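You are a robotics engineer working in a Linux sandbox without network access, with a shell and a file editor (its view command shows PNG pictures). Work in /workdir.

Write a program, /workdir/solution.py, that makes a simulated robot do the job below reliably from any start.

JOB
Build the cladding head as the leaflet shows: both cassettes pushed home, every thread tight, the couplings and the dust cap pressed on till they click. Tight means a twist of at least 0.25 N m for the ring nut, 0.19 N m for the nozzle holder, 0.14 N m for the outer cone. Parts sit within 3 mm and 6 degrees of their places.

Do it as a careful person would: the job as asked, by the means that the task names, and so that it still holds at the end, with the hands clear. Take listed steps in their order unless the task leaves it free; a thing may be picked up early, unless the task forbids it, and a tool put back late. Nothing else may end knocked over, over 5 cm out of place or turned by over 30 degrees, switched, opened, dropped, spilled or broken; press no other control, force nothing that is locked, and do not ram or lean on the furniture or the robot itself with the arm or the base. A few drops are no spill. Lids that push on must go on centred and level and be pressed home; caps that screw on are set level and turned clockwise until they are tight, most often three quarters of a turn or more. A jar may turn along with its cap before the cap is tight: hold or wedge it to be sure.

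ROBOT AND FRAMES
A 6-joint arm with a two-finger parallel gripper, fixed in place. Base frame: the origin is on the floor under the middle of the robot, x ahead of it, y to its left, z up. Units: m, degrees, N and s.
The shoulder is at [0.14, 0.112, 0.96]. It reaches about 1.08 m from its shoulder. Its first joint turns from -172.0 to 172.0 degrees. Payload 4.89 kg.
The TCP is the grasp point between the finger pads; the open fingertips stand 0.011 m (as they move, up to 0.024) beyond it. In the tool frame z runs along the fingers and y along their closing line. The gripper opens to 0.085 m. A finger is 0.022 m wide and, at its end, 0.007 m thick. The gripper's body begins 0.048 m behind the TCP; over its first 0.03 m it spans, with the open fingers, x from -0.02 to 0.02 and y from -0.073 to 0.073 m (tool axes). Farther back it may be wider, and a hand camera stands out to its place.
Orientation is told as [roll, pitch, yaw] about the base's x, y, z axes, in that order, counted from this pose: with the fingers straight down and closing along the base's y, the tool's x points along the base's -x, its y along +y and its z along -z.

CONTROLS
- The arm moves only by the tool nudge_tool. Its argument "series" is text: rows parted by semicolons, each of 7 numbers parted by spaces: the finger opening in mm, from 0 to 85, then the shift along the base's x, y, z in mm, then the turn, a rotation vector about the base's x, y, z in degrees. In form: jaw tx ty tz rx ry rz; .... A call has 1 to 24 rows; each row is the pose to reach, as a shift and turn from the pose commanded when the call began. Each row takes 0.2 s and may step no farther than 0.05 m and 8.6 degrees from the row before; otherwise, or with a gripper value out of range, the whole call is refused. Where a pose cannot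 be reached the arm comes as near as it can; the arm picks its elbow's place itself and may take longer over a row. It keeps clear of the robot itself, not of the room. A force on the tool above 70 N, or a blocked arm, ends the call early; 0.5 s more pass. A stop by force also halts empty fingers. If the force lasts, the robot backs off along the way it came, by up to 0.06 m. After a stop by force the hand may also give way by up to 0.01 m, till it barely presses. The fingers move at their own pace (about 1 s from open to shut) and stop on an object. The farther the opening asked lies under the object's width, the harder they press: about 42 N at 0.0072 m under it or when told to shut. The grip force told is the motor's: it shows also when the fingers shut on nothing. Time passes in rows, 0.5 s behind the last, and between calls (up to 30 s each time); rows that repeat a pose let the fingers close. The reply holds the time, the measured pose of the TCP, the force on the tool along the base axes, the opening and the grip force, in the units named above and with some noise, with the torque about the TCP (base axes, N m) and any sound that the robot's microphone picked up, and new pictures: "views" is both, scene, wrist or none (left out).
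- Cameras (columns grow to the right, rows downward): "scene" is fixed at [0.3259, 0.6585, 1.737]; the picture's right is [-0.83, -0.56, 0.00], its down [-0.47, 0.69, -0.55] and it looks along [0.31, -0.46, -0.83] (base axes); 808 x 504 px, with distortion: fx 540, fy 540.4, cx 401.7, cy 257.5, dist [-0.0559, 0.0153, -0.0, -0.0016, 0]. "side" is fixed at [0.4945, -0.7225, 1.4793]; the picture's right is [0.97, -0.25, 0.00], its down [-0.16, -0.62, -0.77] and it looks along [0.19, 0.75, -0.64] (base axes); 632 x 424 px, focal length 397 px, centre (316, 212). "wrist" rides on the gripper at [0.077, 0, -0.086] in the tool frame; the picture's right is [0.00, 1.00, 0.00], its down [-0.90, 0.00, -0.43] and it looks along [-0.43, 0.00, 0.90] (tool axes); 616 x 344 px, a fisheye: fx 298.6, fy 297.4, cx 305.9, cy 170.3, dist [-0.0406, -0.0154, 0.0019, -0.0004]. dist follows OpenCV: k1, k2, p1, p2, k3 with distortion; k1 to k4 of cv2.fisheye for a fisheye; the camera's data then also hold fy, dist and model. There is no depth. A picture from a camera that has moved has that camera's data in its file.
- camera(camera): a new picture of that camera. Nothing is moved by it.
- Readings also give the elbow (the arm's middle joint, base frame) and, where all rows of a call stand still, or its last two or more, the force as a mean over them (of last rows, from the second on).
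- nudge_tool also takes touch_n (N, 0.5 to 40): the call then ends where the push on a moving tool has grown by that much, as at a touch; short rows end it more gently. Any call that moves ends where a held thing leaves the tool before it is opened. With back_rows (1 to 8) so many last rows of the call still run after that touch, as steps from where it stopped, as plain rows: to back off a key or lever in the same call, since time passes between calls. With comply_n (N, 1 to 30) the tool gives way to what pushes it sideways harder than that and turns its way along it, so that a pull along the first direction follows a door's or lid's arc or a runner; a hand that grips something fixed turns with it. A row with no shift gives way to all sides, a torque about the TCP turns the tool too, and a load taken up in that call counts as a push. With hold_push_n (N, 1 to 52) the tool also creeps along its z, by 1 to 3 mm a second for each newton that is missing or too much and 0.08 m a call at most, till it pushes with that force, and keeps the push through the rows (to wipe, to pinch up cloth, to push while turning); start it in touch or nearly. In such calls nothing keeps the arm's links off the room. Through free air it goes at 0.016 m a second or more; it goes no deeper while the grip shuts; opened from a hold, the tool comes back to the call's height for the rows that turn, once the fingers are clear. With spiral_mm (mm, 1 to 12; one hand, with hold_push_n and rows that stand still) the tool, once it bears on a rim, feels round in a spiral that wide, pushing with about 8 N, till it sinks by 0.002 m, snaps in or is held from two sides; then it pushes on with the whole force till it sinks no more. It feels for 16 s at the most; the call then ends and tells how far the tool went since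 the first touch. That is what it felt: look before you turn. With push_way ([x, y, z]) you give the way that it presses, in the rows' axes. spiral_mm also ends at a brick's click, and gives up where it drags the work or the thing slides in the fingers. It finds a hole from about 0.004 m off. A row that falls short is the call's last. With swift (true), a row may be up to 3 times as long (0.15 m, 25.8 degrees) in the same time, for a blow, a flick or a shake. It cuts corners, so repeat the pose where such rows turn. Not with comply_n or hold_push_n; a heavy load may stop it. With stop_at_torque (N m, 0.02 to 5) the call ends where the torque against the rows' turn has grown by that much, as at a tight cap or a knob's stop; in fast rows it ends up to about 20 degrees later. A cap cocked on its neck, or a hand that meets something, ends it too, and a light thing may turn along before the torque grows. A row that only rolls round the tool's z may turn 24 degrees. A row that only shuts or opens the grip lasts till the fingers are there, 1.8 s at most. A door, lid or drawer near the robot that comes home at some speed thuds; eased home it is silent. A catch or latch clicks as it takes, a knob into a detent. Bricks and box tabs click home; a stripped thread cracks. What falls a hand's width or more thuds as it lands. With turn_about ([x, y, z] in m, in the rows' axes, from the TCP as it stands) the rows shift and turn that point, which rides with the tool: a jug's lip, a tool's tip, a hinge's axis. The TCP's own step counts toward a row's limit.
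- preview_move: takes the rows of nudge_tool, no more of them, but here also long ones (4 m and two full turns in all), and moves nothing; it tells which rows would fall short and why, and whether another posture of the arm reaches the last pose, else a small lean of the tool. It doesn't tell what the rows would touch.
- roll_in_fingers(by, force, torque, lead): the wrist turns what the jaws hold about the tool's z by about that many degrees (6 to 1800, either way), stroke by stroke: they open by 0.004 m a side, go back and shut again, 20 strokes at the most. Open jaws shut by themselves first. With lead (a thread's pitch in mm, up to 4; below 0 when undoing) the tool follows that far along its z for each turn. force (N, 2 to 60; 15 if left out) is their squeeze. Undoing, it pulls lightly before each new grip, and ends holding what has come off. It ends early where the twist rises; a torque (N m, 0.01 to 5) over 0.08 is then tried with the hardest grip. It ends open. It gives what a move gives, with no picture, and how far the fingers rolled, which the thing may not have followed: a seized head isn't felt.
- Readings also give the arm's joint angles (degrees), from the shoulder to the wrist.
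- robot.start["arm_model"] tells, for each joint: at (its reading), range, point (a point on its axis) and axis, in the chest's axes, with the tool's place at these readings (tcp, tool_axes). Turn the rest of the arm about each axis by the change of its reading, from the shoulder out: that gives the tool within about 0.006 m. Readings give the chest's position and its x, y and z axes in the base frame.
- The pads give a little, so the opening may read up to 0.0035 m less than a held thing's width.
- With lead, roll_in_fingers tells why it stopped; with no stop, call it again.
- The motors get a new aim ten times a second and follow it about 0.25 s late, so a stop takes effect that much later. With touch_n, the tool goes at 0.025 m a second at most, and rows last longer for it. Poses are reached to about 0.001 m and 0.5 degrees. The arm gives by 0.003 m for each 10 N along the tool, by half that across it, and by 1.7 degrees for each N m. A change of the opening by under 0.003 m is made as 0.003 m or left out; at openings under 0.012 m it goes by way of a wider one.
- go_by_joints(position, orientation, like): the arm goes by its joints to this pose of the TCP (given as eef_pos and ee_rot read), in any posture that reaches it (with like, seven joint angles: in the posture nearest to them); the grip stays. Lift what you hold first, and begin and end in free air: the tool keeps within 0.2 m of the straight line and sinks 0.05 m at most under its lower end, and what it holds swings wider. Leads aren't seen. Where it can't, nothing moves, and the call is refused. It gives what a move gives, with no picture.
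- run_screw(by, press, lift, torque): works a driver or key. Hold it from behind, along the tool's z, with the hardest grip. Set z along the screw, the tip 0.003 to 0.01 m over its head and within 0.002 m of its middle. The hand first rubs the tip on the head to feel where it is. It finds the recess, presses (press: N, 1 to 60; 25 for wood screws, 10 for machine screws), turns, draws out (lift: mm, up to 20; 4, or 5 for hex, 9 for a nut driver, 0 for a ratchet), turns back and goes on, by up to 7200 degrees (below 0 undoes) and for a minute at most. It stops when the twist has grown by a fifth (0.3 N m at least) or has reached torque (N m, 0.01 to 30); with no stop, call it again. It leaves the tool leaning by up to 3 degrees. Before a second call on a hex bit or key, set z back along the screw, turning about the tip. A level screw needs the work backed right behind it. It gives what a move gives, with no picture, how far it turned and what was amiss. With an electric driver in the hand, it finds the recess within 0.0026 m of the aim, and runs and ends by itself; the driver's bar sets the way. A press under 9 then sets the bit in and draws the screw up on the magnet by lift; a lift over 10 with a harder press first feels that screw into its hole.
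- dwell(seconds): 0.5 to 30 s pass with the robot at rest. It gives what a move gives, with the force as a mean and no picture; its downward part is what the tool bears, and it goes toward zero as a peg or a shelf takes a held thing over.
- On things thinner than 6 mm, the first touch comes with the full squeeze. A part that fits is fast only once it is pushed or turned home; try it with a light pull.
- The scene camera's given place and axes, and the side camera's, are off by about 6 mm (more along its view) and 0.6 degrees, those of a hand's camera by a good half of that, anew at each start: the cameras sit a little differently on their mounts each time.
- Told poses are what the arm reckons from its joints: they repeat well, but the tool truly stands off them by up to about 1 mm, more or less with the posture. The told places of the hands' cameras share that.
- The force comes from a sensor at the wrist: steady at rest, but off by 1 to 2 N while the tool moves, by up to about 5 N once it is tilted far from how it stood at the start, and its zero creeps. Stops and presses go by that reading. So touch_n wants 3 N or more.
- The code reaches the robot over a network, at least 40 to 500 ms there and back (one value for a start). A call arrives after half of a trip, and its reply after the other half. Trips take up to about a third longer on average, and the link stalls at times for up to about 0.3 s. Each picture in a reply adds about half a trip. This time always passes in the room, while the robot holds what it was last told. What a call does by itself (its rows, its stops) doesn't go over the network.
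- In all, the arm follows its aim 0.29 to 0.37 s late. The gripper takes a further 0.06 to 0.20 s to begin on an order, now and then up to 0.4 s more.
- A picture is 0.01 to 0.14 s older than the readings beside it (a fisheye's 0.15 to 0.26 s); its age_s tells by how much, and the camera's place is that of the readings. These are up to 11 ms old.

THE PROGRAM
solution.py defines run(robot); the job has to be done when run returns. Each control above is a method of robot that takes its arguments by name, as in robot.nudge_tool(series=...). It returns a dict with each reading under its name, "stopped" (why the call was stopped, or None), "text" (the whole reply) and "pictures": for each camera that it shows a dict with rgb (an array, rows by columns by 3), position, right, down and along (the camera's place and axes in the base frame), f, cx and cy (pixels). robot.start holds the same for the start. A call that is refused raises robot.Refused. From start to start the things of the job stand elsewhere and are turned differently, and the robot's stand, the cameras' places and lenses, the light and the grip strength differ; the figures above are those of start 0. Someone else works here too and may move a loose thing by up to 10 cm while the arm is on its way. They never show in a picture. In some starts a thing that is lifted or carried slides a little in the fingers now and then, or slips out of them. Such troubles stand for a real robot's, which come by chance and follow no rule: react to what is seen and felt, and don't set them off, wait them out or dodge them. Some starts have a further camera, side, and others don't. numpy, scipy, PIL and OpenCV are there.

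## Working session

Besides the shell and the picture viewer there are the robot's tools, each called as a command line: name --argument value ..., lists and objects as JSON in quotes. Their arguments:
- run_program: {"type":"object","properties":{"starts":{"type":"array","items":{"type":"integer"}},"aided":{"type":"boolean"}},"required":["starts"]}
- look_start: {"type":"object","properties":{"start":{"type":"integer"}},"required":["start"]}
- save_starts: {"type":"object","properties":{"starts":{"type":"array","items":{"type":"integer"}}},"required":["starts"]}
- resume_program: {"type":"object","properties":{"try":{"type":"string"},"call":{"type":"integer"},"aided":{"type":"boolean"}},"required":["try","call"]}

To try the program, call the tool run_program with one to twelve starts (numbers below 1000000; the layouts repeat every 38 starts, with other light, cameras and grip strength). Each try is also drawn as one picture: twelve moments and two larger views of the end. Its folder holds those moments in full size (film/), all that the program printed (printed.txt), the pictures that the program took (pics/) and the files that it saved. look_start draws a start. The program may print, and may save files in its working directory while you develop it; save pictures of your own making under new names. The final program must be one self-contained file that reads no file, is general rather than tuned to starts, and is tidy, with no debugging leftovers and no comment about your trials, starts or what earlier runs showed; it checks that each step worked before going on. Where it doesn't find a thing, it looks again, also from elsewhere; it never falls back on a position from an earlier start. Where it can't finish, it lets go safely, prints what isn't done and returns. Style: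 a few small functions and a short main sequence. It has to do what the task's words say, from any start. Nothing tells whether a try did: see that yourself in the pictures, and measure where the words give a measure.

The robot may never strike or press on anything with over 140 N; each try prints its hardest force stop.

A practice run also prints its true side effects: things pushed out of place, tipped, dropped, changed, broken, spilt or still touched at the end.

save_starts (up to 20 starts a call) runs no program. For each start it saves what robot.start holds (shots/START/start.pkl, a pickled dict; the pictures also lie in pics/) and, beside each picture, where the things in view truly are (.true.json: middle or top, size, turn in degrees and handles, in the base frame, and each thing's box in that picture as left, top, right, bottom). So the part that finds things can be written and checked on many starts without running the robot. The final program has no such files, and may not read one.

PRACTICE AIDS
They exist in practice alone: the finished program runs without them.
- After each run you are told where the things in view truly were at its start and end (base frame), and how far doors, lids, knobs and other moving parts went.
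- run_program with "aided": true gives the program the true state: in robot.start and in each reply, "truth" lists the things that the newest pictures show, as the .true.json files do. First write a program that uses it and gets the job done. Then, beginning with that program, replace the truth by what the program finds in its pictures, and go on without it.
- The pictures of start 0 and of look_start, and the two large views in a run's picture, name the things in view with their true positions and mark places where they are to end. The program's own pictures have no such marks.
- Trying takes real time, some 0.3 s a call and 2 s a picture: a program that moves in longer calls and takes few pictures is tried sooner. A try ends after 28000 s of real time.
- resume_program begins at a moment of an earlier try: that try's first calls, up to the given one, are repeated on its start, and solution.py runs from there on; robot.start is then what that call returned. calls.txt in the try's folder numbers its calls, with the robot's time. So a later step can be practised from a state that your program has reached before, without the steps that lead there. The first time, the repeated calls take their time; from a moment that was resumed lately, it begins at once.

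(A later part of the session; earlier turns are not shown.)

```bash
cd /workdir; cat dev/m40_parts.py
```

```text
# ---------------------------------------------------------------- the parts

TABLE = 740.
STEEL, DARK, WHITE, YELLOW, ORANGE, RED, GREEN, BLUE, BROWN, BRASS, COPPER, GLASS, CLOTH = range(13)
PORTS = {RED: shift(20, 62, 66), BLUE: shift(-20, 62, 66), GREEN: shift(0, -62, 66)}
SLOTS = {YELLOW: 18.55, ORANGE: 42.55}
SOCKETS = [turn(a * Z) @ shift(51.5, 0, 27.5) @ turn(-15 * Y) for a in (45, -45, 135, -135)]


def body_shape(plate):
    face = shift(-38, 0, 0) @ turn(-90 * Y)
    return Shape(block(DARK, (-38, 38), (-82, 82), (10, 66)),
                 lathe(STEEL, (12, 66), (12, 108), (0, 108)),
                 block(STEEL, (-8.5, 8.5), (-8.5, 8.5), (108, 128)),
                 lathe(STEEL, (7.8, 128), (7.8, 168), (0, 168)),
                 *(lathe(colour, (11.55, 0), (11.55, .1), (4.75, .1), (4.75, 0), at=T) for colour, T in PORTS.items()),
                 *(block(DARK, (z + .25, z + 12.65), (-20.4, 20.4), (0, .05), face) for z in SLOTS.values()),
                 *[block(STEEL, (-52, 52), (-104, 104), (0, 10))] * plate, spacing=1.5 + plate)


def cassette_shape(colour):
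    return Shape(prism(colour, [(0, -20), (56, -20), (58.2, -17.8), (58.2, 17.8), (56, 20), (0, 20)], .5, 12.4),
                 block(colour, (-4.4, 0), (-24.7, 24.7), (0, 15)), block(colour, (-27, -4.4), (-6.9, 6.9), (1, 15)),
                 disc(GLASS, 15.7, shift(38.2, 0, 12.4)))


def coupling_shape(colour):
    return Shape(lathe(STEEL, (0, 0), (3.2, 0), (4, .8), (4, 14)),
                 lathe(colour, (4, 14), (7, 14), (7.9, 14.9), (7.9, 33.1), (7, 34), (4.5, 34)),
                 lathe(STEEL, (4.5, 34), (4.5, 40.2), (3.7, 41), (0, 41)))


def carrier_shape():
    arm = [(19, -11), (50, -11)] + [(56 + 12.6 * np.cos(a), 12.6 * np.sin(a)) for a in np.linspace(-1.8, 1.8, 17)]
    return Shape(lathe(STEEL, (0, 0), (22.1, 0), (22.1, 24.4), (0, 24.4)),
                 block(CLOTH, (-8.7, 8.7), (-8.7, 8.7), (24.4, 24.45)),
                 *(prism(STEEL, arm + [(50, 11), (19, 11)], 0, 10, turn(a * Z)) for a in (45, -45, 135, -135)),
                 *(lathe(STEEL, (9, -18), (9, 0), (4.4, 0), (4.4, -14), (0, -14), at=T, sides=24) for T in SOCKETS))


BODY, BODY_AND_PLATE = body_shape(0), body_shape(1)
RACK_HOLES = [(x, y, 20) for x in (-23, 23) for y in (-69, -23, 23, 69)]
RACK_SHAPE = Shape(block(DARK, (-46, 46), (-92, 92), (0, 20)), *(disc(DARK, 5.6, pose(p)) for p in RACK_HOLES), spacing=2.5)
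LEAFLET = Shape(prism(WHITE, [(0, 0), (150, 0), (150, 260)], -212, 212, turn(90 * X)), spacing=4)
JET_SHAPE = Shape(lathe(COPPER, (0, 0), (3.2, 0), (3.8, .6), (3.8, 15), (7.1, 16.7), (7.1, 28.8), (3.1, 28.8), (3.1, 40.5),
                        (1.7, 47.5), (0, 47.5)))
INNER_SHAPE = Shape(lathe(BRASS, (0, 0), (4, 0), (4, 6), (7.5, 8), (8, 10.4), (8, 15.5), (2, 36.5), (0, 36.5)))
HOLDER_SHAPE = Shape(lathe(BRASS, (0, 0), (17, 0), (17, 20), (10, 20), (10, 28), (5.6, 28), (5.6, 18), (0, 18)))
OUTER_SHAPE = Shape(lathe(COPPER, (0, 10), (10.3, 10), (10.3, 0), (15, 0), (15, 10.5), (8, 29.6), (5.6, 29.6), (5.6, 36.8),
                          (3.9, 36.8), (3.9, 30), (0, 30)))
CAP_SHAPE = Shape(lathe(RED, (0, 0), (9.1, 0), (9.9, .9), (9.9, 13.1), (9.1, 14), (0, 14)))


def patch_points(xs, zs):
    return np.array([(x, 0, z) for x in np.linspace(*xs, 9 if xs[0] < xs[1] else 1) for z in np.arange(zs[0], zs[1] + .1, .5)])


class Kind:
    """A sort of part: its shape, where the pads may take it, and how it may rest on the table.

    The pads close along its y on a band between two heights, and keep above its floor. It looks the
    same after a turn by its period (0: any). Its tilts are those at which it comes to rest. It can
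    be fitted by a hand at one of its leans.
    """

    def __init__(self, name, colour, shape, width, band, floor=1.5, period=0, tilts=(0,), leans=range(0, 71, 5),
                 span=(0, 0)):
        self.name, self.colour, self.shape = name, colour, shape
        self.floor, self.period, self.tilts, self.leans = floor, period, tilts, leans
        self.grips = [(twist, width, patch_points(span, band), [(-X, 7.2)] * (period == 360))
                      for twist in ((0, 45) if period == 90 else (0,))]
        self.rests = [self.grounded(turn(tilt * Y)) for tilt in tilts]

    def spare_grips(self, standing):
        """Grips that are good enough to move it: a cassette by its sides, a lying part by its ends."""
        if self.period == 360:
            return [(0, 40, patch_points((8, 30), (2, 12)), [(X, 3)])]
        middle = self.shape.centre + np.array([(x, y, 0) for x in np.arange(-3, 3.1, .5) for y in (-2, 0, 2)])
        return [] if standing else [(twist, 2 * self.shape.centre[2], middle, []) for twist in (90, -90)]

    def middle(self, T):
        return carry(T, self.shape.centre)

    def lift(self, T):
        """How far above the table its lowest point is."""
        return carry(T, self.shape.faces)[..., 2].min() - TABLE

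    def grounded(self, T):
        return shift(z=-self.lift(T)) @ T

    def settled(self, T):
        """The resting pose that it falls into when it is let go at T."""
        tilt = min(self.tilts, key=lambda tilt: abs(tilt - angle_between(T[:3, 2], Z)))
        rest = turn(heading_of(T[:3, 2 if tilt % 180 else 0]) * Z) @ turn(tilt * Y)
        return self.grounded(pose(self.middle(T) - self.middle(rest)) @ rest)


def ring_kind(name, colour, bore, radius, height, **more):
    return Kind(name, colour, Shape(ring(colour, bore, radius, height)), 2 * radius, (1, height - .5), **more)


RACK = Kind("rack", DARK, RACK_SHAPE, 92, (2, 19), period=180)
LENS, WINDOW = (Kind(name, colour, cassette_shape(colour), 13.8, (2, 14), period=360, span=(-26, -7))
                for name, colour in (("lens cassette", YELLOW), ("window cassette", ORANGE)))
COUPLINGS = [Kind(name + " coupling", colour, coupling_shape(colour), 15.8, (15, 33), 11, tilts=(90, 0, 180))
             for name, colour in (("red", RED), ("blue", BLUE), ("green", GREEN))]
INSULATOR = ring_kind("insulator ring", WHITE, 12.5, 26, 10)
JACKET = ring_kind("cooling jacket", BLUE, 12.5, 28, 22)
SPACER = ring_kind("spacer ring", DARK, 12.5, 23, 10)
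CARRIER = Kind("jet carrier", STEEL, carrier_shape(), 44.2, (11, 24), 11.5, period=90)
DIFFUSER = ring_kind("gas diffuser", BROWN, 8.6, 18, 10)
NUT = ring_kind("ring nut", STEEL, 8.7, 21, 14, leans=(0,))
HOLDER = Kind("nozzle holder", BRASS, HOLDER_SHAPE, 34, (2, 19), 3, leans=(0,))
INNER = Kind("inner cone", BRASS, INNER_SHAPE, 16, (9, 15.5), 7.5, tilts=(0, 106))
OUTER = Kind("outer cone", COPPER, OUTER_SHAPE, 30, (1, 10.5), tilts=(110, 0), leans=(0,))
JET = Kind("powder jet", COPPER, JET_SHAPE, 14.2, (17.5, 28.5), 17, tilts=(0, 90))
CAP = Kind("dust cap", RED, CAP_SHAPE, 19.8, (2, 13), 3)
```

```bash
cd /workdir; cat dev/m50_plan.py dev/m60_find.py
```

```text
# ---------------------------------------------------------------- keeping clear

HOVER = 50.
FROM_ABOVE = np.outer((0, 5, 22, HOVER), Z)


def fingertip(gap):
    """How far the fingertips stand beyond the TCP."""
    return np.sqrt(57.2 ** 2 - (gap / 2 - 6) ** 2) - 32.8


def hand_boxes(gap):
    """Low and high corners of the boxes that hold the hand's half at positive y."""
    t, h = fingertip(gap), gap / 2
    return np.array([[(-11, h, t - 38), (11, h + 7.5, t)], [(-9, h, t - 38), (9, h + 14, t - 8)],
                     [(-15, h, t - 60), (15, h + 19, t - 33)], [(-12, h, t - 75), (12, h + 37, t - 38)],
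                     [(-20, 0, -95), (20, max(62, h + 33), -48)], [(0, 0, -125), (88, 13, -82)],
                     [(60, 0, -125), (98, 13, -98)], [(-57, 0, -120), (0, 13, -78)]])


def hand_shape(gap):
    """The hand as its own camera sees it."""
    boxes, t, h = hand_boxes(gap), fingertip(gap), gap / 2
    half = [block(DARK, *box.T) for box in boxes[[0, 1, 3]]]
    half.append(prism(DARK, [(6, -83), (19, -83), (h + 13, t - 36), (h, t - 36)], -20, 20, pose(axes=np.c_[Y, Z, X])))
    return Shape(*half, *((carry(turn(180 * Z), grid), colour) for grid, colour in half), spacing=30)


def hand_distance(local, boxes, far):
    """The least distance of points, given in the tool's frame, from the hand."""
    x, y, z = local.T[0], abs(local.T[1]), local.T[2]
    low, high = boxes[:, 0].min(0) - far, boxes[:, 1].max(0) + far
    near = (z < high[2]) & (y < high[1]) & (x > low[0]) & (x < high[0]) & (z > -290)
    x, y, z, boxes = x[near], y[near], z[near], boxes.astype(np.float32)
    squares = sum(np.maximum(np.maximum(boxes[:, 0, k, None] - v, v - boxes[:, 1, k, None]), 0) ** 2
                  for k, v in enumerate((x, y, z)))
    barrel = np.maximum(np.hypot(x, y) - 40, 0) ** 2 + np.maximum(z + 80, 0) ** 2
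    return float(np.sqrt(min(squares.min(initial=far ** 2), barrel.min(initial=far ** 2))))


class Room:
    """Points on all the things that the arm has to keep clear of."""

    def __init__(self, points):
        self.points, self.tree = points.T.astype(np.float32, order="C"), cKDTree(points)

    def clearance(self, T, boxes, far=40.):
        """The least distance of the hand's boxes and the wrist from those points."""
        q = joints_for(T, -8)
        if q is None:
            return -1.
        joints = arm_frames(q)[1][1:]
        links = np.minimum(self.tree.query(joints, distance_upper_bound=75 + far)[0], joints[:, 2] - TABLE) - 72
        back = inv(T).astype(np.float32)
        return min(hand_distance((back[:3, :3] @ self.points + back[:3, 3:]).T, boxes, far), links.min())

    def in_sight(self, eye, place):
        """Whether nothing stands between an eye and a place."""
        return self.tree.query(np.linspace(place + 22 * unit(eye - place), eye, 30))[0].min() > 6


def heights(T, boxes):
    """How high each of the hand's boxes stands above the table."""
    up = T[2, :3] * (1, 0, 1) - (0, abs(T[2, 1]), 0)
    return T[2, 3] - TABLE + np.minimum(boxes[:, 0] * up, boxes[:, 1] * up).sum(1)


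def raised(T, height):
    """The pose at this height or higher, drawn in towards the shoulder as far as the reach asks."""
    T = shift(z=max(0, TABLE + height - T[2, 3])) @ T
    inward = unit((SHOULDER - T[:3, 3]) * (1, 1, 0))
    for distance in (0, 15, 30, 50, 80, 120, -50, -100):
        q = joints_for(pose(distance * inward) @ T)
        if q is not None:
            return q


def route(room, start, goal, boxes):
    """Joint postures for a way from the start to the goal, over everything that stands between."""
    ends = [joints_for(start, -8), joints_for(goal)]
    tight = min(20, *(room.clearance(T, boxes) - 2 for T in (start, goal)))
    choices = []
    for height in (0, 130, 190, 250, 310, 380, 450):
        middle = [raised(T, height) for T in (start, goal)]
        if any(q is None for q in ends + middle):
            continue
        climbs = swept_poses([ends[0], middle[0]]) + swept_poses([middle[1], ends[1]])
        margin = min([room.clearance(T, boxes) - tight for T in climbs]
                     + [min(room.clearance(T, boxes) - 28, heights(T, boxes).min() - 70) for T in swept_poses(middle)])
        choices.append((margin, [ends[0], *middle, ends[1]]))
        if margin >= 0:
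            break
    if not choices or max(margin for margin, _ in choices) < -15:
        raise Trouble("no free way for the arm")
    return max(choices, key=lambda choice: choice[0])[1]


# ---------------------------------------------------------------- choosing a grasp

Hold = namedtuple("Hold", "score tool width middle")
Grasp = namedtuple("Grasp", "score hold start goal opening")


def pad_hold(patch, width, axes, floors):
    """The pose of a tool with these axes that covers most of a patch with its pads, above all the floors.

    A floor is a plane (normal, offset). Also gives the share of the patch that is covered.
    """
    tip = fingertip(width - 3)
    x, depth = (v.ravel() for v in np.meshgrid(np.arange(-10, 10.1, .5), np.arange(-3, 16.1, .5)))
    offsets = np.c_[x, 0 * x, tip - depth]
    spots = offsets[:, None] + (patch - patch.mean(0)) @ axes
    covered = (np.clip((10.5 - abs(spots[..., 0])) / 2, 0, 1) * np.clip((tip - spots[..., 2]) / 1.5, 0, 1)).mean(1)
    places = patch.mean(0) - offsets @ axes.T
    for normal, offset in floors:
        lowest = places @ normal + tip * axes[:, 2] @ normal - 11 * abs(axes[:, 0] @ normal)
        covered[lowest < offset] = -1
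    best = np.argmax(covered - 0.004 * abs(x) - 0.002 * depth)
    return pose(places[best], axes), covered[best]


def table_floor(T, spare=1.5):
    return T[2, :3], TABLE + spare - T[2, 3]


def tilt_of(T):
    return np.degrees(np.arctan2(-T[2, 0], T[2, 2]))


def holds_on(kind, start, floor, leans, grips, put_tilt):
    """Ways to hold a part that rests at the start and is put down at a tilt; leans count from its own axis."""
    tilt, found = tilt_of(start), {}
    for (twist, width, patch, fences), lean in itertools.product(grips, leans):
        level_leans = np.array([lean - tilt, lean - put_tilt] if twist == 0 else [lean, lean])
        if abs(level_leans[0]) > 62:
            continue
        axes, middle = turn(-tilt * Y * (twist != 0)) @ tool_at((0, 0, 0), twist, lean), patch.mean(0)
        shifts = [[], [table_floor(start, 5.5)]] + [[(side * Z, side * middle[2] - 1)] for side in (1, -1) if abs(tilt) > 45]
        for n, aside in enumerate(shifts):
            tool, covered = pad_hold(patch, width, axes[:3, :3], [table_floor(start), floor, *fences, *aside])
            length = covered * max(np.ptp(patch[:, 2]), 5)
            if length < 2.8 or hand_distance(carry(inv(tool), kind.shape.skin), hand_boxes(width + 7), 5) < 2:
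                continue
            for flip in (0, 180):
                score = min(length, 10) / 8 - (level_leans ** 2).sum() / 4000 - (flip == 0) * abs(level_leans).max() / 200
                key = twist, width, lean, flip, *np.round(tool[:3, 3] / 2)
                found.setdefault(key, Hold(score - .4 * (n > 0), tool @ turn(flip * Z), width, middle))
    return list(found.values())


def comfort(room, poses, boxes):
    """Scores a row of tool poses: 0 with ample room and reach, less if tight, None if impossible."""
    low = heights(poses[0], boxes)
    if low[0] < 0.5 or low[1:].min() < 3:
        return None
    postures = [joints_for(T, 2) for T in poses]
    if any(q is None for q in postures) or np.ptp(postures, axis=0).max() > 90:
        return None
    if room.clearance(poses[0], boxes, far=1) < 0.4:
        return None
    room_left = low[2:].min()
    for T in poses[1:]:
        room_left = min(room_left, room.clearance(T, boxes, far=8))
        if room_left < 1.2:
            return None
    q = np.array(postures)
    strain = max(0, 32 - q[:, 2].min()) / 18 + max(0, abs(q[:, 4] - 90).max() - 45) / 25 + (q[:, 5] ** 2).max() / 1e5
    return -(max(0, 7 - room_left) / 3.5) ** 2 - strain


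def best_pose(room, poses, tool, opening, offsets):
    """The score and the pose of a part at which a tool, coming by these offsets, holds it best."""
    boxes = hand_boxes(opening)
    scores = [comfort(room, [pose(offset) @ T @ tool for offset in offsets], boxes) for T in poses]
    return max(((s, T) for s, T in zip(scores, poses) if s is not None), key=lambda c: c[0], default=(None, None))


def spun(kind, T):
    """The poses at which a part looks the same as at T."""
    return [T @ turn(spin * Z) for spin in np.arange(0, 360, kind.period or 15)]


def plan_grasp(room, kind, start, holds, goals, offsets):
    """The best grasp that takes a part from its start and brings it to one of the goals by these offsets."""
    starts, best = spun(kind, start) if start[2, 2] > 0.9 else [start], None
    for hold, margin in sorted(itertools.product(holds, (14, 7)), key=lambda c: -c[0].score - c[1] / 10):
        score = hold.score - (14 - margin) / 10
        if best and score < best.score + 0.1:
            break
        taking, taken = best_pose(room, starts, hold.tool, hold.width + margin, FROM_ABOVE)
        if taking is not None and not (best and score + taking < best.score):
            putting, put = best_pose(room, goals, hold.tool, hold.width + 7, offsets)
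            if putting is not None and not (best and score + taking + putting < best.score):
                best = Grasp(score + taking + putting, hold, taken, put, hold.width + margin)
    return best


def score_of(choice):
    return -np.inf if choice is None else choice.score


def plan_fitting(room, kind, start, goal, offsets):
    """A grasp that brings a part straight to its place, or to just short of it for a small drop."""
    grasps = []
    for short in (0, 5.5) if kind is INNER and start[2, 2] < .9 else (0,):
        holds = holds_on(kind, start, (Z, kind.floor - short), kind.leans, kind.grips, 0)
        grasps.append(plan_grasp(room, kind, start, holds, spun(kind, goal @ shift(z=short)), offsets))
    return max(grasps, key=score_of)


def plan_staging(room, kind, start, spots):
    """A grasp that sets a part down on one of the spots, turned so that it is handy there."""
    def plan(put_tilt, leans, grips, headings):
        rest = kind.grounded(turn(put_tilt * Y))
        goals = [shift(*spot) @ turn((heading_of(spot - SHOULDER[:2]) + heading) * Z)
                 @ pose(-kind.middle(rest) * (1, 1, 0)) @ rest for spot in spots for heading in headings]
        return plan_grasp(room, kind, start, holds_on(kind, start, table_floor(rest), leans, grips, put_tilt), goals, FROM_ABOVE)

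    standing, all_round = abs(tilt_of(start)) < 25, range(0, 360, 30)
    for put_tilt in (0, 12, 22) if kind is OUTER and not standing else ():
        grasp = plan(put_tilt, range(45, 76, 5), kind.grips, all_round)
        if score_of(grasp) > -1.6:
            return grasp
    headings = (45, -45, 75, -75) if kind.period == 360 else all_round if standing else (135, -135)
    return plan(min(kind.tilts, key=lambda tilt: abs(tilt - abs(tilt_of(start)))),
                range(-50 * (kind.period == 360 or not standing), 151, 5), kind.grips + kind.spare_grips(standing), headings)


# ---------------------------------------------------------------- finding the body

def port_marks(view, colour):
    """Places, level with the body's top, of the spots of a port's colour on a dark ground."""
    rgb = cv2.GaussianBlur(view.rgb, (0, 0), 0.8) + 6
    channel = (RED, GREEN, BLUE).index(colour)
    rest = np.delete(rgb, channel, 2)
    vivid = (rgb[..., channel] > 1.55 * rest.min(2)) & (rgb[..., channel] > (1.6, 1.12, 1.35)[channel] * rest.max(2))
    _, _, stats, middles = cv2.connectedComponentsWithStats(vivid.astype(np.uint8))
    middles = middles[(stats[:, 4] > 8) & (stats[:, 4] < 4000)]
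    return view.on_level(middles, TABLE + 66)


def find_body(view):
    """The body's pose, from its three coloured ports on its dark top; None if they don't show."""
    ports = np.array([T[:3, 3] for T in PORTS.values()])
    top = np.array([(x, y, 66) for x in (-28, -14, 14, 28) for y in range(-42, 43, 12)])
    found = []
    for marks in itertools.product(*(port_marks(view, colour) for colour in PORTS)):
        if norm(marks[0] - marks[1]) > 55 or norm(marks[0] - marks[2]) > 150:
            continue
        marks = np.array(marks)
        a, b = ((p - p.mean(0)) @ (1, 1j, 0) for p in (ports, marks))
        T = pose(marks.mean(0)) @ turn(np.angle(b @ a.conj(), deg=True) * Z) @ pose(-ports.mean(0))
        misfit = norm(carry(T, ports) - marks, axis=1).max()
        shade = np.median(sample(view.rgb, view.project(carry(T, top))[None]).mean(-1))
        if misfit < 8 and shade < 0.65 * np.median(view.rgb) and norm(T[:2, 3]) < 1150:
            found.append((misfit, T))
    return min(found, key=lambda c: c[0], default=(0, None))[1]


def calibrate(body, views):
    """Fits the body's pose and the camera's place on the hand together, to views from several sides."""
    firmness = np.diag(1 / np.array([10, 10, .4, .03, .03, 3, 4, 4, 4, .5, .5, .5]) ** 2)
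    step = np.zeros(12)
    for reach in (10, 8, 6, 4, 3, 2, 1.5, 1, 1, 0):
        place, mount, terms = nudged(body, step[:6]), nudged(NOMINAL_MOUNT, step[6:]), []
        for view in views:
            view.remount(mount)
            if reach:
                points, slopes, *rest = edge_terms(BODY_AND_PLATE if reach > 3 else BODY, place, view, reach, [view.hand])
                terms.append((np.c_[motion_rows(points, slopes, place), -motion_rows(points, slopes, view.pose)], *rest))
        if reach:
            step += robust_step(*map(np.concatenate, zip(*terms)), reach, firmness, step)
    return place, mount
```

```bash
cd /workdir; cat dev/m65_table.py dev/m70_cell.py
```

```text
# ---------------------------------------------------------------- finding things on the table

# Log red/green, log blue/green, least and greatest log brightness, all against the table top.
LOOKS = {STEEL: (.11, -.09, -.6, .65), DARK: (.09, -.07, -1.9, -.6), WHITE: (.14, -.15, -.1, .7),
         YELLOW: (.35, -1, -1.1, .3), ORANGE: (.83, -.6, -1.1, .2), RED: (1.13, -.14, -1.2, .1),
         GREEN: (-.74, -.62, -1.2, .1), BLUE: (-.31, .46, -1.5, 0), BROWN: (.46, -.62, -1.3, -.45),
         BRASS: (.24, -.62, -1, .5), COPPER: (.47, -.34, -1, .5), CLOTH: (0, 0, -.6, .4)}
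Sighting = namedtuple("Sighting", "score kind pose")
NOTHING = Sighting(0, None, None)
GRID_STEP = 2.5
JIGGLES = np.array(list(itertools.product((-3, 0, 3), (-3, 0, 3), (0,))))


def table_grid(T, depth, width):
    """Points on the table, so far to each side of a pose."""
    x, y = np.meshgrid(np.arange(-depth, depth, GRID_STEP), np.arange(-width, width, GRID_STEP))
    return carry(T, np.dstack([x, y, 0 * x])) * (1, 1, 0) + TABLE * Z


def table_colour(body, views):
    """The colour of the table top round the body."""
    around = carry(body, [(x, y, 0) for x in range(-220, 0, 10) for y in range(-400, 400, 10)])
    return np.median(np.concatenate([sample(view.rgb, view.project(around)[None])[0, view.shows(view.project(around))]
                                     for view in views]), axis=0)


def tints(view, cloth):
    """For each colour, a picture that tells from 0 to 1 how well each pixel fits it."""
    def features(gain):
        red, green, blue = np.log(cv2.GaussianBlur(view.rgb, (0, 0), .6) / np.float32(cloth * gain) + .06).T
        return ((red - green) + 1j * (blue - green)).T, (red + green + blue).T / 3

    chroma, light = features(1)
    chroma, light = features(np.exp(np.median(np.r_[light[(abs(chroma) < .04) & (abs(light) < .5)], .06]) - .06))
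    found = {}
    for colour, (red, blue, darkest, brightest) in LOOKS.items():
        hue = complex(red, blue)
        off = (chroma - hue) * np.exp(-1j * np.angle(hue))
        along = .09 if colour == DARK else max(.04, .36 * abs(hue))
        across = .09 if colour == DARK else .035 + .1 * abs(hue)
        shade = np.maximum(darkest - light, light - brightest).clip(0) / .2
        found[colour] = (np.clip(2 - np.hypot(off.real / along, off.imag / across), 0, 1) * (1 - shade).clip(0)).astype("f")
    return found


def paint(shape, T, view, corner, size, zoom=1):
    """The colours (-1 for none) that a shape shows in a window of the picture."""
    eye = carry(inv(T), view.eye)
    front = np.flatnonzero(shape.fronts(eye))
    front = front[np.argsort(-norm(shape.faces[front].mean(1) - eye, axis=1))]
    corners, shares = shape.faces[front, :, None], np.arange(0, 1, .125 if shape.radius > 75 else 1)[:, None]
    rims = (corners + shares * (np.roll(corners, -1, 1) - corners)).reshape(len(front), 4 * len(shares), 3)
    rims = ((view.project(carry(T, rims)) - corner + .5) * zoom - .5) * 8
    image = np.full(np.flip(size) * zoom, -1, np.int8)
    for rim, colour in zip(rims.astype(np.int32), shape.colours[front].tolist()):
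        cv2.fillPoly(image, [rim], colour, shift=3)
    return image


def uncovered(view, things):
    """1 for the pixels that show none of these things, else 0."""
    rows, columns = np.indices(view.rgb.shape[:2])
    free = view.shows(np.dstack([columns, rows]), 1)
    for shape, T in things:
        free &= paint(shape, T, view, (0, 0), view.size) < 0
    return cv2.erode(free.astype("f"), np.ones((5, 5)))


def look_up(image, view, points):
    pixels = view.project(points)
    return sample(image, pixels.reshape(-1, pixels.shape[-2], 2), cv2.INTER_LINEAR).reshape(pixels.shape[:-1])


def find_leaflet(body, views):
    """The pose of the leaflet that leans behind the body: table outside its rim, and none inside."""
    def rim(inset):
        flat = [(y, inset) for y in range(-200, 201, 20)] + [(s * (210 - inset), h) for s in (1, -1) for h in range(20, 160, 20)]
        return np.array([(h / 2 if h > 0 else h, y, max(0, .87 * h), 1) for y, h in flat])

    T, free = body @ shift(160), [uncovered(view, [view.hand, (BODY_AND_PLATE, body)]) for view in views]
    for step, counts in ((12, (11, 8, 6)), (5, (3, 3, 3)), (2, (3, 3, 3))):
        trials = np.array([T @ shift(step * x, step * y) @ turn(step * a / 4 * Z)
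                           for x, y, a in itertools.product(*(range(-n, n + 1) for n in counts))])
        inner, outer = (np.swapaxes(trials @ rim(s * (step + 1)).T, 1, 2)[..., :3] for s in (1, -1))
        contrast = sum((look_up(mask * (view.tints[CLOTH] - .5), view, outer)
                        - look_up(mask * (view.tints[CLOTH] - .5), view, inner)).sum(1) for view, mask in zip(views, free))
        T = trials[np.argmax(contrast)]
    return T


class Lookout:
    """Finds parts in a set of views, with what stands in front of the table masked out."""

    def __init__(self, views, screens, greys):
        self.views = views
        self.clear = [uncovered(view, [view.hand, *screens]) for view in views]
        self.clear_of_grey = [mask * uncovered(view, greys) for view, mask in zip(views, self.clear)]

    def masks(self, colour):
        return self.clear_of_grey if colour in (STEEL, DARK, WHITE) else self.clear

    def chart(self, colour, grid, pixels):
        """How well the colour fits at each point of a grid, in the views that show it best."""
        total, weights = 0, 1e-3
        for view, mask, spots in zip(self.views, self.masks(colour), pixels):
            weight = sample(mask, spots, cv2.INTER_NEAREST) * (300 ** 2 / ((grid - view.eye.astype("f")) ** 2).sum(-1)) ** 2
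            total, weights = total + weight * sample(view.tints[colour], spots, cv2.INTER_LINEAR), weights + weight
        return (total / weights).astype("f")

    def visible(self, kind, place, number):
        """The share of a part at this place that one of the views would show."""
        ball = place + min(kind.shape.radius, 40) * .7 * np.r_[np.eye(3), -np.eye(3)][None]
        return look_up(self.masks(kind.colour)[number], self.views[number], ball).mean()

    def best_views(self, kind, place):
        merits = [self.visible(kind, place, n) / norm(place - view.eye) ** 2 for n, view in enumerate(self.views)]
        return [n for n in np.argsort(merits)[::-1][:3] if merits[n] > .15 * max(merits)]

    def likeness(self, kind, T, numbers, slides=np.zeros((1, 3))):
        """Overlap, from 0 to 1, of a part's colours with those in the pictures, for each slide of its pose."""
        shared, union, centre = 0, .1, kind.middle(T)
        for n in numbers:
            view, mask = self.views[n], self.masks(kind.colour)[n]
            moves = view.project(centre + slides) - view.project(centre)
            margin = int(abs(moves).max()) + 2
            outline = view.project(carry(T, kind.shape.faces[::3, 0]))
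            corner = np.floor(outline.min(0)).astype(int) - 8
            size = np.ceil(outline.max(0)).astype(int) + 9 - corner
            colours = paint(kind.shape, T, view, corner, size, 3)
            layers = {c: cv2.resize((colours == c).astype("f"), tuple(size), interpolation=cv2.INTER_AREA)
                      for c in set(kind.shape.colours) - {GLASS, CLOTH}}
            whole = sum(layers.values())
            around = cv2.dilate(whole, np.ones((11, 11))) - cv2.dilate(whole, np.ones((3, 3)))
            around *= max(1, 2 * whole.sum() / (around.sum() + 1))
            window = np.dstack(np.meshgrid(*(np.arange(c - margin, c + s + margin) for c, s in zip(corner, size))))
            seen = sample(mask, window, cv2.INTER_NEAREST)

            def overlap(image, layer):
                sums = cv2.matchTemplate(image, layer, cv2.TM_CCORR) / (whole.sum() + 1)
                return sample(sums, (moves + margin)[None], cv2.INTER_LINEAR)[0]

            fits = {c: seen * sample(view.tints[c], window, cv2.INTER_NEAREST) for c in layers}
            shared = shared + sum(overlap(fits[c], layers[c]) for c in layers)
            union = union + overlap(seen, whole) + overlap(fits[kind.colour], around)
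        return shared / union

    def sighting(self, kind, place):
        """The resting pose near a place that fits the pictures best."""
        numbers, trials = self.best_views(kind, place), []
        across = np.linspace(-13.5, 13.5, 19) * max(1, kind.shape.radius / 40)
        slides = np.array(list(itertools.product(across, across, (0, 5, 10, 14, 20))))
        for rest in kind.rests if numbers else ():
            for heading in range(0, kind.period or (360 if abs(rest[2, 2]) < .9 else 1), 15):
                T = turn(heading * Z) @ rest
                T = pose((place - kind.middle(T)) * (1, 1, 0)) @ T
                scores = self.likeness(kind, T, numbers, slides) - .03 * (slides[:, 2] > 0) - .001 * slides[:, 2]
                trials.append(Sighting(scores.max(), kind, pose(slides[np.argmax(scores)]) @ T))
        return max(trials, key=lambda trial: trial.score, default=NOTHING)

    def level(self, grid):
        return grid.astype("f"), [view.project(grid).astype("f") for view in self.views]

    def table_top(self, grid):
        """1 for the points of a grid that lie on the table, else 0."""
        cloth = self.chart(CLOTH, *self.level(grid)) > .5
        regions, sizes = cv2.connectedComponentsWithStats(cloth.astype(np.uint8))[1:3]
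        rim = cv2.convexHull(cv2.findNonZero((regions == np.argmax(np.r_[0, sizes[1:, 4]])).astype(np.uint8)))
        return cv2.fillConvexPoly(np.zeros(cloth.shape, np.uint8), rim, 1)

    def sightings(self, kinds, grid):
        """What each kind of part looks like at the places on the table where its colour stands out."""
        levels = [self.level(grid + height * Z) for height in (9, 27)]
        on_table = cv2.dilate(self.table_top(grid), np.ones((15, 15)))
        for kind in dict.fromkeys(kinds):
            size = kind.shape.radius / GRID_STEP
            blobs = np.max([cv2.GaussianBlur(chart, (0, 0), .45 * size) - cv2.GaussianBlur(chart, (0, 0), 1.1 * size)
                            for chart in (self.chart(kind.colour, *level) for level in levels)], axis=0)
            peaks = (blobs == cv2.dilate(blobs, np.ones((5, 5)))) & (blobs * on_table > .008)
            for place in grid[peaks][np.argsort(-blobs[peaks])[:4 if kind.period == 360 else 12]]:
                yield self.sighting(kind, place + 14 * Z)

    def refined(self, kind, T):
        """The pose fitted to the part's edges; flat on the table unless the pictures show otherwise."""
        views = [self.views[n] for n in self.best_views(kind, kind.middle(T))] or self.views
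        lying = abs(T[2, 2]) < .9
        frame = pose(kind.middle(T), turn(heading_of(T[:3, 2]) * Z)[:3, :3])
        free = fit(kind.shape, T, views, np.array([2, 2, 3, .01, 8 * lying, 8]), frame, reaches=(3, 2, 2, 1.5, 1, 1))
        if len(views) > 1 and (kind.lift(free) > 3 or angle_between(free[:3, 2], Z) - angle_between(T[:3, 2], Z) > 7):
            return free
        return fit(kind.shape, kind.grounded(T), views, np.array([2, 2, 0, 0, 0, 8]), frame, reaches=(3, 2, 2, 1.5, 1, 1))

    def find(self, kinds, grid, least):
        """A pose, or None, for each of these kinds of part; no two of them at one place."""
        places = []
        for sighting in sorted((s for s in self.sightings(kinds, grid) if s.score > least), key=lambda s: -s.score):
            rivals = next((place for place in places if overlapping(place[0], sighting)), None)
            places.append([sighting]) if rivals is None else rivals.append(sighting)
        table = [[next((s for s in place if s.kind is kind), NOTHING) for place in places] + [NOTHING] * len(kinds) for kind in kinds]
        chosen = linear_sum_assignment([[s.score for s in row] for row in table], maximize=True)[1]
        return [self.refined(row[n].kind, row[n].pose) if row[n].score else None for row, n in zip(table, chosen)]


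def overlapping(a, b):
    """Whether two sightings can't both be right."""
    (middle_a, skin_a), (middle_b, skin_b) = (
        (s.kind.middle(s.pose)[:2], carry(s.pose, s.kind.shape.skin)[:, :2]) for s in (a, b))
    close = min(norm(middle_a - middle_b) - 9, norm(skin_a - middle_b, axis=1).min(), norm(skin_b - middle_a, axis=1).min()) < 3
    return close and (a.kind.colour == b.kind.colour or max(a.kind.shape.radius, b.kind.shape.radius) > 21)


# ---------------------------------------------------------------- the cell

class Part:
    """A part, where it is, and how it goes onto the body.

    Its seat is its pose on the body when it has been put on. It comes there against its way, a
    direction in the body's axes, and is clear of everything at its entry distance along that way.
    """

    def __init__(self, kind, seat=None, entry=0., fasten=None, way=Z, slack=2.):
        self.kind, self.seat, self.entry, self.fasten, self.way, self.slack = kind, seat, entry, fasten, way, slack
        self.pose = self.last_seen = self.outlook = None
        self.fitted, self.moves = False, 0

    def thing(self):
        return self.kind.shape, self.pose

    def lose(self, near=None):
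        self.last_seen, self.pose = self.kind.middle(self.pose) if near is None else near, None


class Cell:
    """The arm, and what it knows of the things round it."""

    def __init__(self, robot, parts):
        self.arm, self.parts, self.rack = Arm(robot), parts, Part(RACK)
        self.mount, self.body, self.leaflet, self.cloth, self.spots = NOMINAL_MOUNT, None, None, None, None
        self.part = self.grasp = self.held = None

    def loose(self):
        return [part for part in self.parts if not part.fitted and part is not self.part]

    def room(self, *without, fitted=()):
        """The room without some parts, and with others as if they were on the body already."""
        things = [(BODY_AND_PLATE, self.body), (LEAFLET, self.leaflet)]
        things += [(part.kind.shape, self.body @ part.seat) if part in fitted and not part.fitted else part.thing()
                   for part in (self.rack, *self.parts) if part not in (self.part, *without)]
        return Room(np.vstack([carry(T, shape.skin) for shape, T in things if T is not None]))

    def go(self, T, jaw=None, **options):
        """Takes the hand, and what it holds, to a pose by a free way."""
        boxes = hand_boxes(max(jaw or 0, self.arm.gap))
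        if self.part:
            skin = carry(self.held, self.part.kind.shape.skin)
            boxes = np.r_[boxes, [[skin.min(0) * (1, 0, 1), (skin[:, 0].max(), abs(skin[:, 1]).max(), skin[:, 2].max())]]]
        if not self.arm.sweep(route(self.room(), self.arm.aim, T, boxes), jaw=jaw, **options):
            raise Trouble("the arm was stopped on its way")

    def view(self):
        view = View(self.arm.reply["pictures"]["wrist"], self.arm.pose, self.arm.gap, self.mount)
        view.tints = None if self.cloth is None else tints(view, self.cloth)
        return view

    def look_from(self, T, jaw=None):
        self.go(T, jaw, rest=3, views="wrist")
        return self.view()

    def gaze(self, place, heading, distance):
        """A view of a place from about this heading and distance."""
        room, boxes, outward, choices = self.room(), hand_boxes(85), heading_of(place - SHOULDER), []
        headings = [heading + a for a in (0, 30, -30, 60, -60, 100, -100, 140, -140)] + [outward]
        for far, lean, towards in itertools.product(distance + np.array([0, 60, 130]), (0, 15, 30), headings):
            T = tool_at(place, towards, lean) @ pose(-carry(NOMINAL_MOUNT, far * Z))
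            choices.append(((far - distance) / 2 + 1.5 * lean + abs(wrapped(towards - heading)) / 2, T))
        free = [T for _, T in sorted(choices, key=lambda choice: choice[0])
                if joints_for(T, 3) is not None and heights(T, boxes).min() > 70 and room.clearance(T, boxes) > 25]
        if not free:
            raise Trouble("no place to look from")
        return self.look_from(next((T for T in free if room.in_sight((T @ self.mount)[:3, 3], place + 25 * Z)), free[0]), 85)

    def lookout(self, views, known=(), subject=None):
        """Masks the fixed things and known parts; with a subject, only those that hide some of it."""
        screens = [(BODY, self.body), (LEAFLET, self.leaflet), *(p.thing() for p in self.parts if p.fitted or p in known)]
        if subject is not None:
            screens = [(shape, T) for shape, T in screens
                       if any(shape.hides(carry(inv(T), view.eye), carry(inv(T), subject)).any() for view in views)]
        return Lookout(views, screens, [(BODY_AND_PLATE, self.body)] + [self.rack.thing()] * (self.rack.pose is not None))

    # finding things

    def find_body(self):
        """Looks round from high up till the body shows."""
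        for far, azimuth in itertools.product((520, 400), (0, -45, 45, -90, 90)):
            T = tool_at(SHOULDER + far * turn(azimuth * Z)[:3, 0] + 230 * Z, azimuth, 12)
            self.arm.sweep([joints_for(self.arm.aim, -8), joints_for(T)], jaw=85, rest=3, views="wrist")
            self.body = find_body(self.view())
            if self.body is not None:
                self.leaflet = self.body @ shift(50)
                return
        raise Trouble("the body was not found")

    def tour(self, twist):
        """Views of the whole table, and of the body from all sides."""
        stops = [(-110, -400), (-110, -135), (-110, 135), (-110, 400), (130, 400), (130, -400)]
        views = [self.gaze(carry(self.body, (x, y, 0)), heading_of(self.body[:3, 0]) + twist, 375) for x, y in stops]
        top = max(carry(part.pose, part.kind.shape.skin)[:, 2].max() - TABLE if part.fitted else 168 for part in self.parts)
        poses = [self.body @ turn((heading + twist / 3) * Z) @ tool_at((-20, 0, top + 47), 0) for heading in range(-130, 131, 65)]
        return views + [self.look_from(T) for T in poses if joints_for(T) is not None]

    def survey(self):
        """Finds the body, the camera's place on the hand, the leaflet, the rack and the parts."""
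        self.find_body()
        views = self.tour(0)
        seen = [T for T in map(find_body, views[-5:]) if T is not None] or [self.body]
        self.body, self.mount = calibrate(pose(np.mean(seen, 0)[:3, 3], between(seen[0], seen[-1], .5)[:3, :3]), views)
        if np.median([edge_match(BODY, self.body, view, [view.hand]) for view in views[-5:]]) < .5:
            raise Trouble("the body doesn't look as it should")
        self.cloth = table_colour(self.body, views)
        for view in views:
            view.tints = tints(view, self.cloth)
        self.leaflet = find_leaflet(self.body, views)
        grid, lookout = table_grid(self.body, 340, 660), self.lookout(views)
        self.spots = grid[::10, ::10][cv2.erode(lookout.table_top(grid), np.ones((49, 49)))[::10, ::10] > 0, :2]
        self.rack.pose, = lookout.find([RACK], grid, .4)
        self.find_missing(views, grid, .4)

    def note_gone(self, views):
        """Forgets the loose parts that these views show not to be where they were."""
        lookout = self.lookout(views)
        for part in self.loose():
            middle = None if part.pose is None else part.kind.middle(part.pose)
            if middle is not None and any(norm(view.eye - middle) < 400 for view in views):
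                room = self.room(part)
                numbers = [n for n, view in enumerate(views) if norm(view.eye - middle) < 400 and room.in_sight(view.eye, middle)
                           and lookout.visible(part.kind, middle, n) > .9]
                if numbers and lookout.likeness(part.kind, part.pose, numbers, JIGGLES).max() < .2:
                    part.lose()

    def find_missing(self, views, grid, least):
        missing = [part for part in self.loose() if part.pose is None]
        lookout = self.lookout(views, [part for part in self.loose() if part not in missing])
        found = lookout.find([part.kind for part in missing], grid, least) if missing else []
        for part, T in zip(missing, found):
            part.pose = self.in_rack(T) if part.kind is JET and T is not None else T

    def in_rack(self, T):
        """An upright jet that is seen over the rack stands in its nearest hole."""
        if self.rack.pose is not None and T[2, 2] > .9:
            hole = min(carry(self.rack.pose, RACK_HOLES), key=lambda p: norm((p - T[:3, 3])[:2]))
            if norm((hole - T[:3, 3])[:2]) < 20:
                return pose(hole - 15.5 * Z)
        return T

    def search(self, wanted):
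        """Looks for missing parts where they were last; for the wanted one also all over the table."""
        for part in self.loose():
            if part.pose is None and part.last_seen is not None:
                place, part.last_seen = part.last_seen * (1, 1, 0) + TABLE * Z, None
                views = [self.gaze(place, heading_of(place - SHOULDER) + twist, 300) for twist in (-70, 0, 70)]
                self.note_gone(views)
                self.find_missing(views, table_grid(pose(place), 240, 240), .45)
        for twist, least in ((40, .45), (-40, .35)):
            if wanted.pose is None:
                views = self.tour(twist)
                self.note_gone(views)
                self.find_missing(views, table_grid(self.body, 400, 700), least)
        if wanted.pose is None:
            raise Trouble(f"the {wanted.kind.name} was not found")

    def confirm(self, part, T, view):
        """The pose of a part, fitted to a close view; None if it is not lying about as at T."""
        kind, lying = part.kind, abs(T[2, 2]) < .9
        lookout = self.lookout([view], subject=carry(T, kind.shape.skin[::9]))
        slack, frame, fits = np.array([3, 3, 0, 0, 0, 5 * bool(kind.period or lying)]), pose(kind.middle(T)), []
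        for guess in [T] + [frame @ turn(180 * Z) @ inv(frame) @ T] * int(lying):
            seen = fit(kind.shape, guess, [view], slack, others=[view.hand], reaches=WIDE_REACHES)
            fits.append((edge_match(kind.shape, seen, view, [view.hand]), lookout.likeness(kind, seen, [0])[0], seen))
        match, likeness, seen = fits[-1] if sum(fits[-1][:2]) > sum(fits[0][:2]) + .08 else fits[0]
        return seen if match > .35 and likeness > .3 and match + likeness > .9 else None

    def free_spots(self, part):
        """Two places where a part can be set down out of the way and within easy reach."""
        local = carry(inv(self.body), np.c_[self.spots, 0 * self.spots[:, 0]])
        room = self.room(part, fitted=[p for p in self.parts if p.kind in (LENS, WINDOW, CARRIER)]), self.room(part)
        free = np.min([r.tree.query(np.c_[self.spots, 0 * local[:, 0] + TABLE + 15])[0] for r in room], axis=0)
        if not all(p.fitted for p in self.parts if p.kind in (LENS, WINDOW)):
            free = np.minimum(free, np.hypot(local[:, 1], (local[:, 0] + 130).clip(max=0)) - 40)
        merit = free.clip(max=90 + part.kind.shape.radius) - abs(norm(self.spots - SHOULDER[:2], axis=1) - 620) / 8 - abs(local[:, 1]) / 30
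        merit[free < part.kind.shape.radius + 20] = -np.inf
        first = self.spots[np.argmax(merit)]
        return [first, self.spots[np.argmax(merit - 100 * (norm(self.spots - first, axis=1) < 120))]]
```

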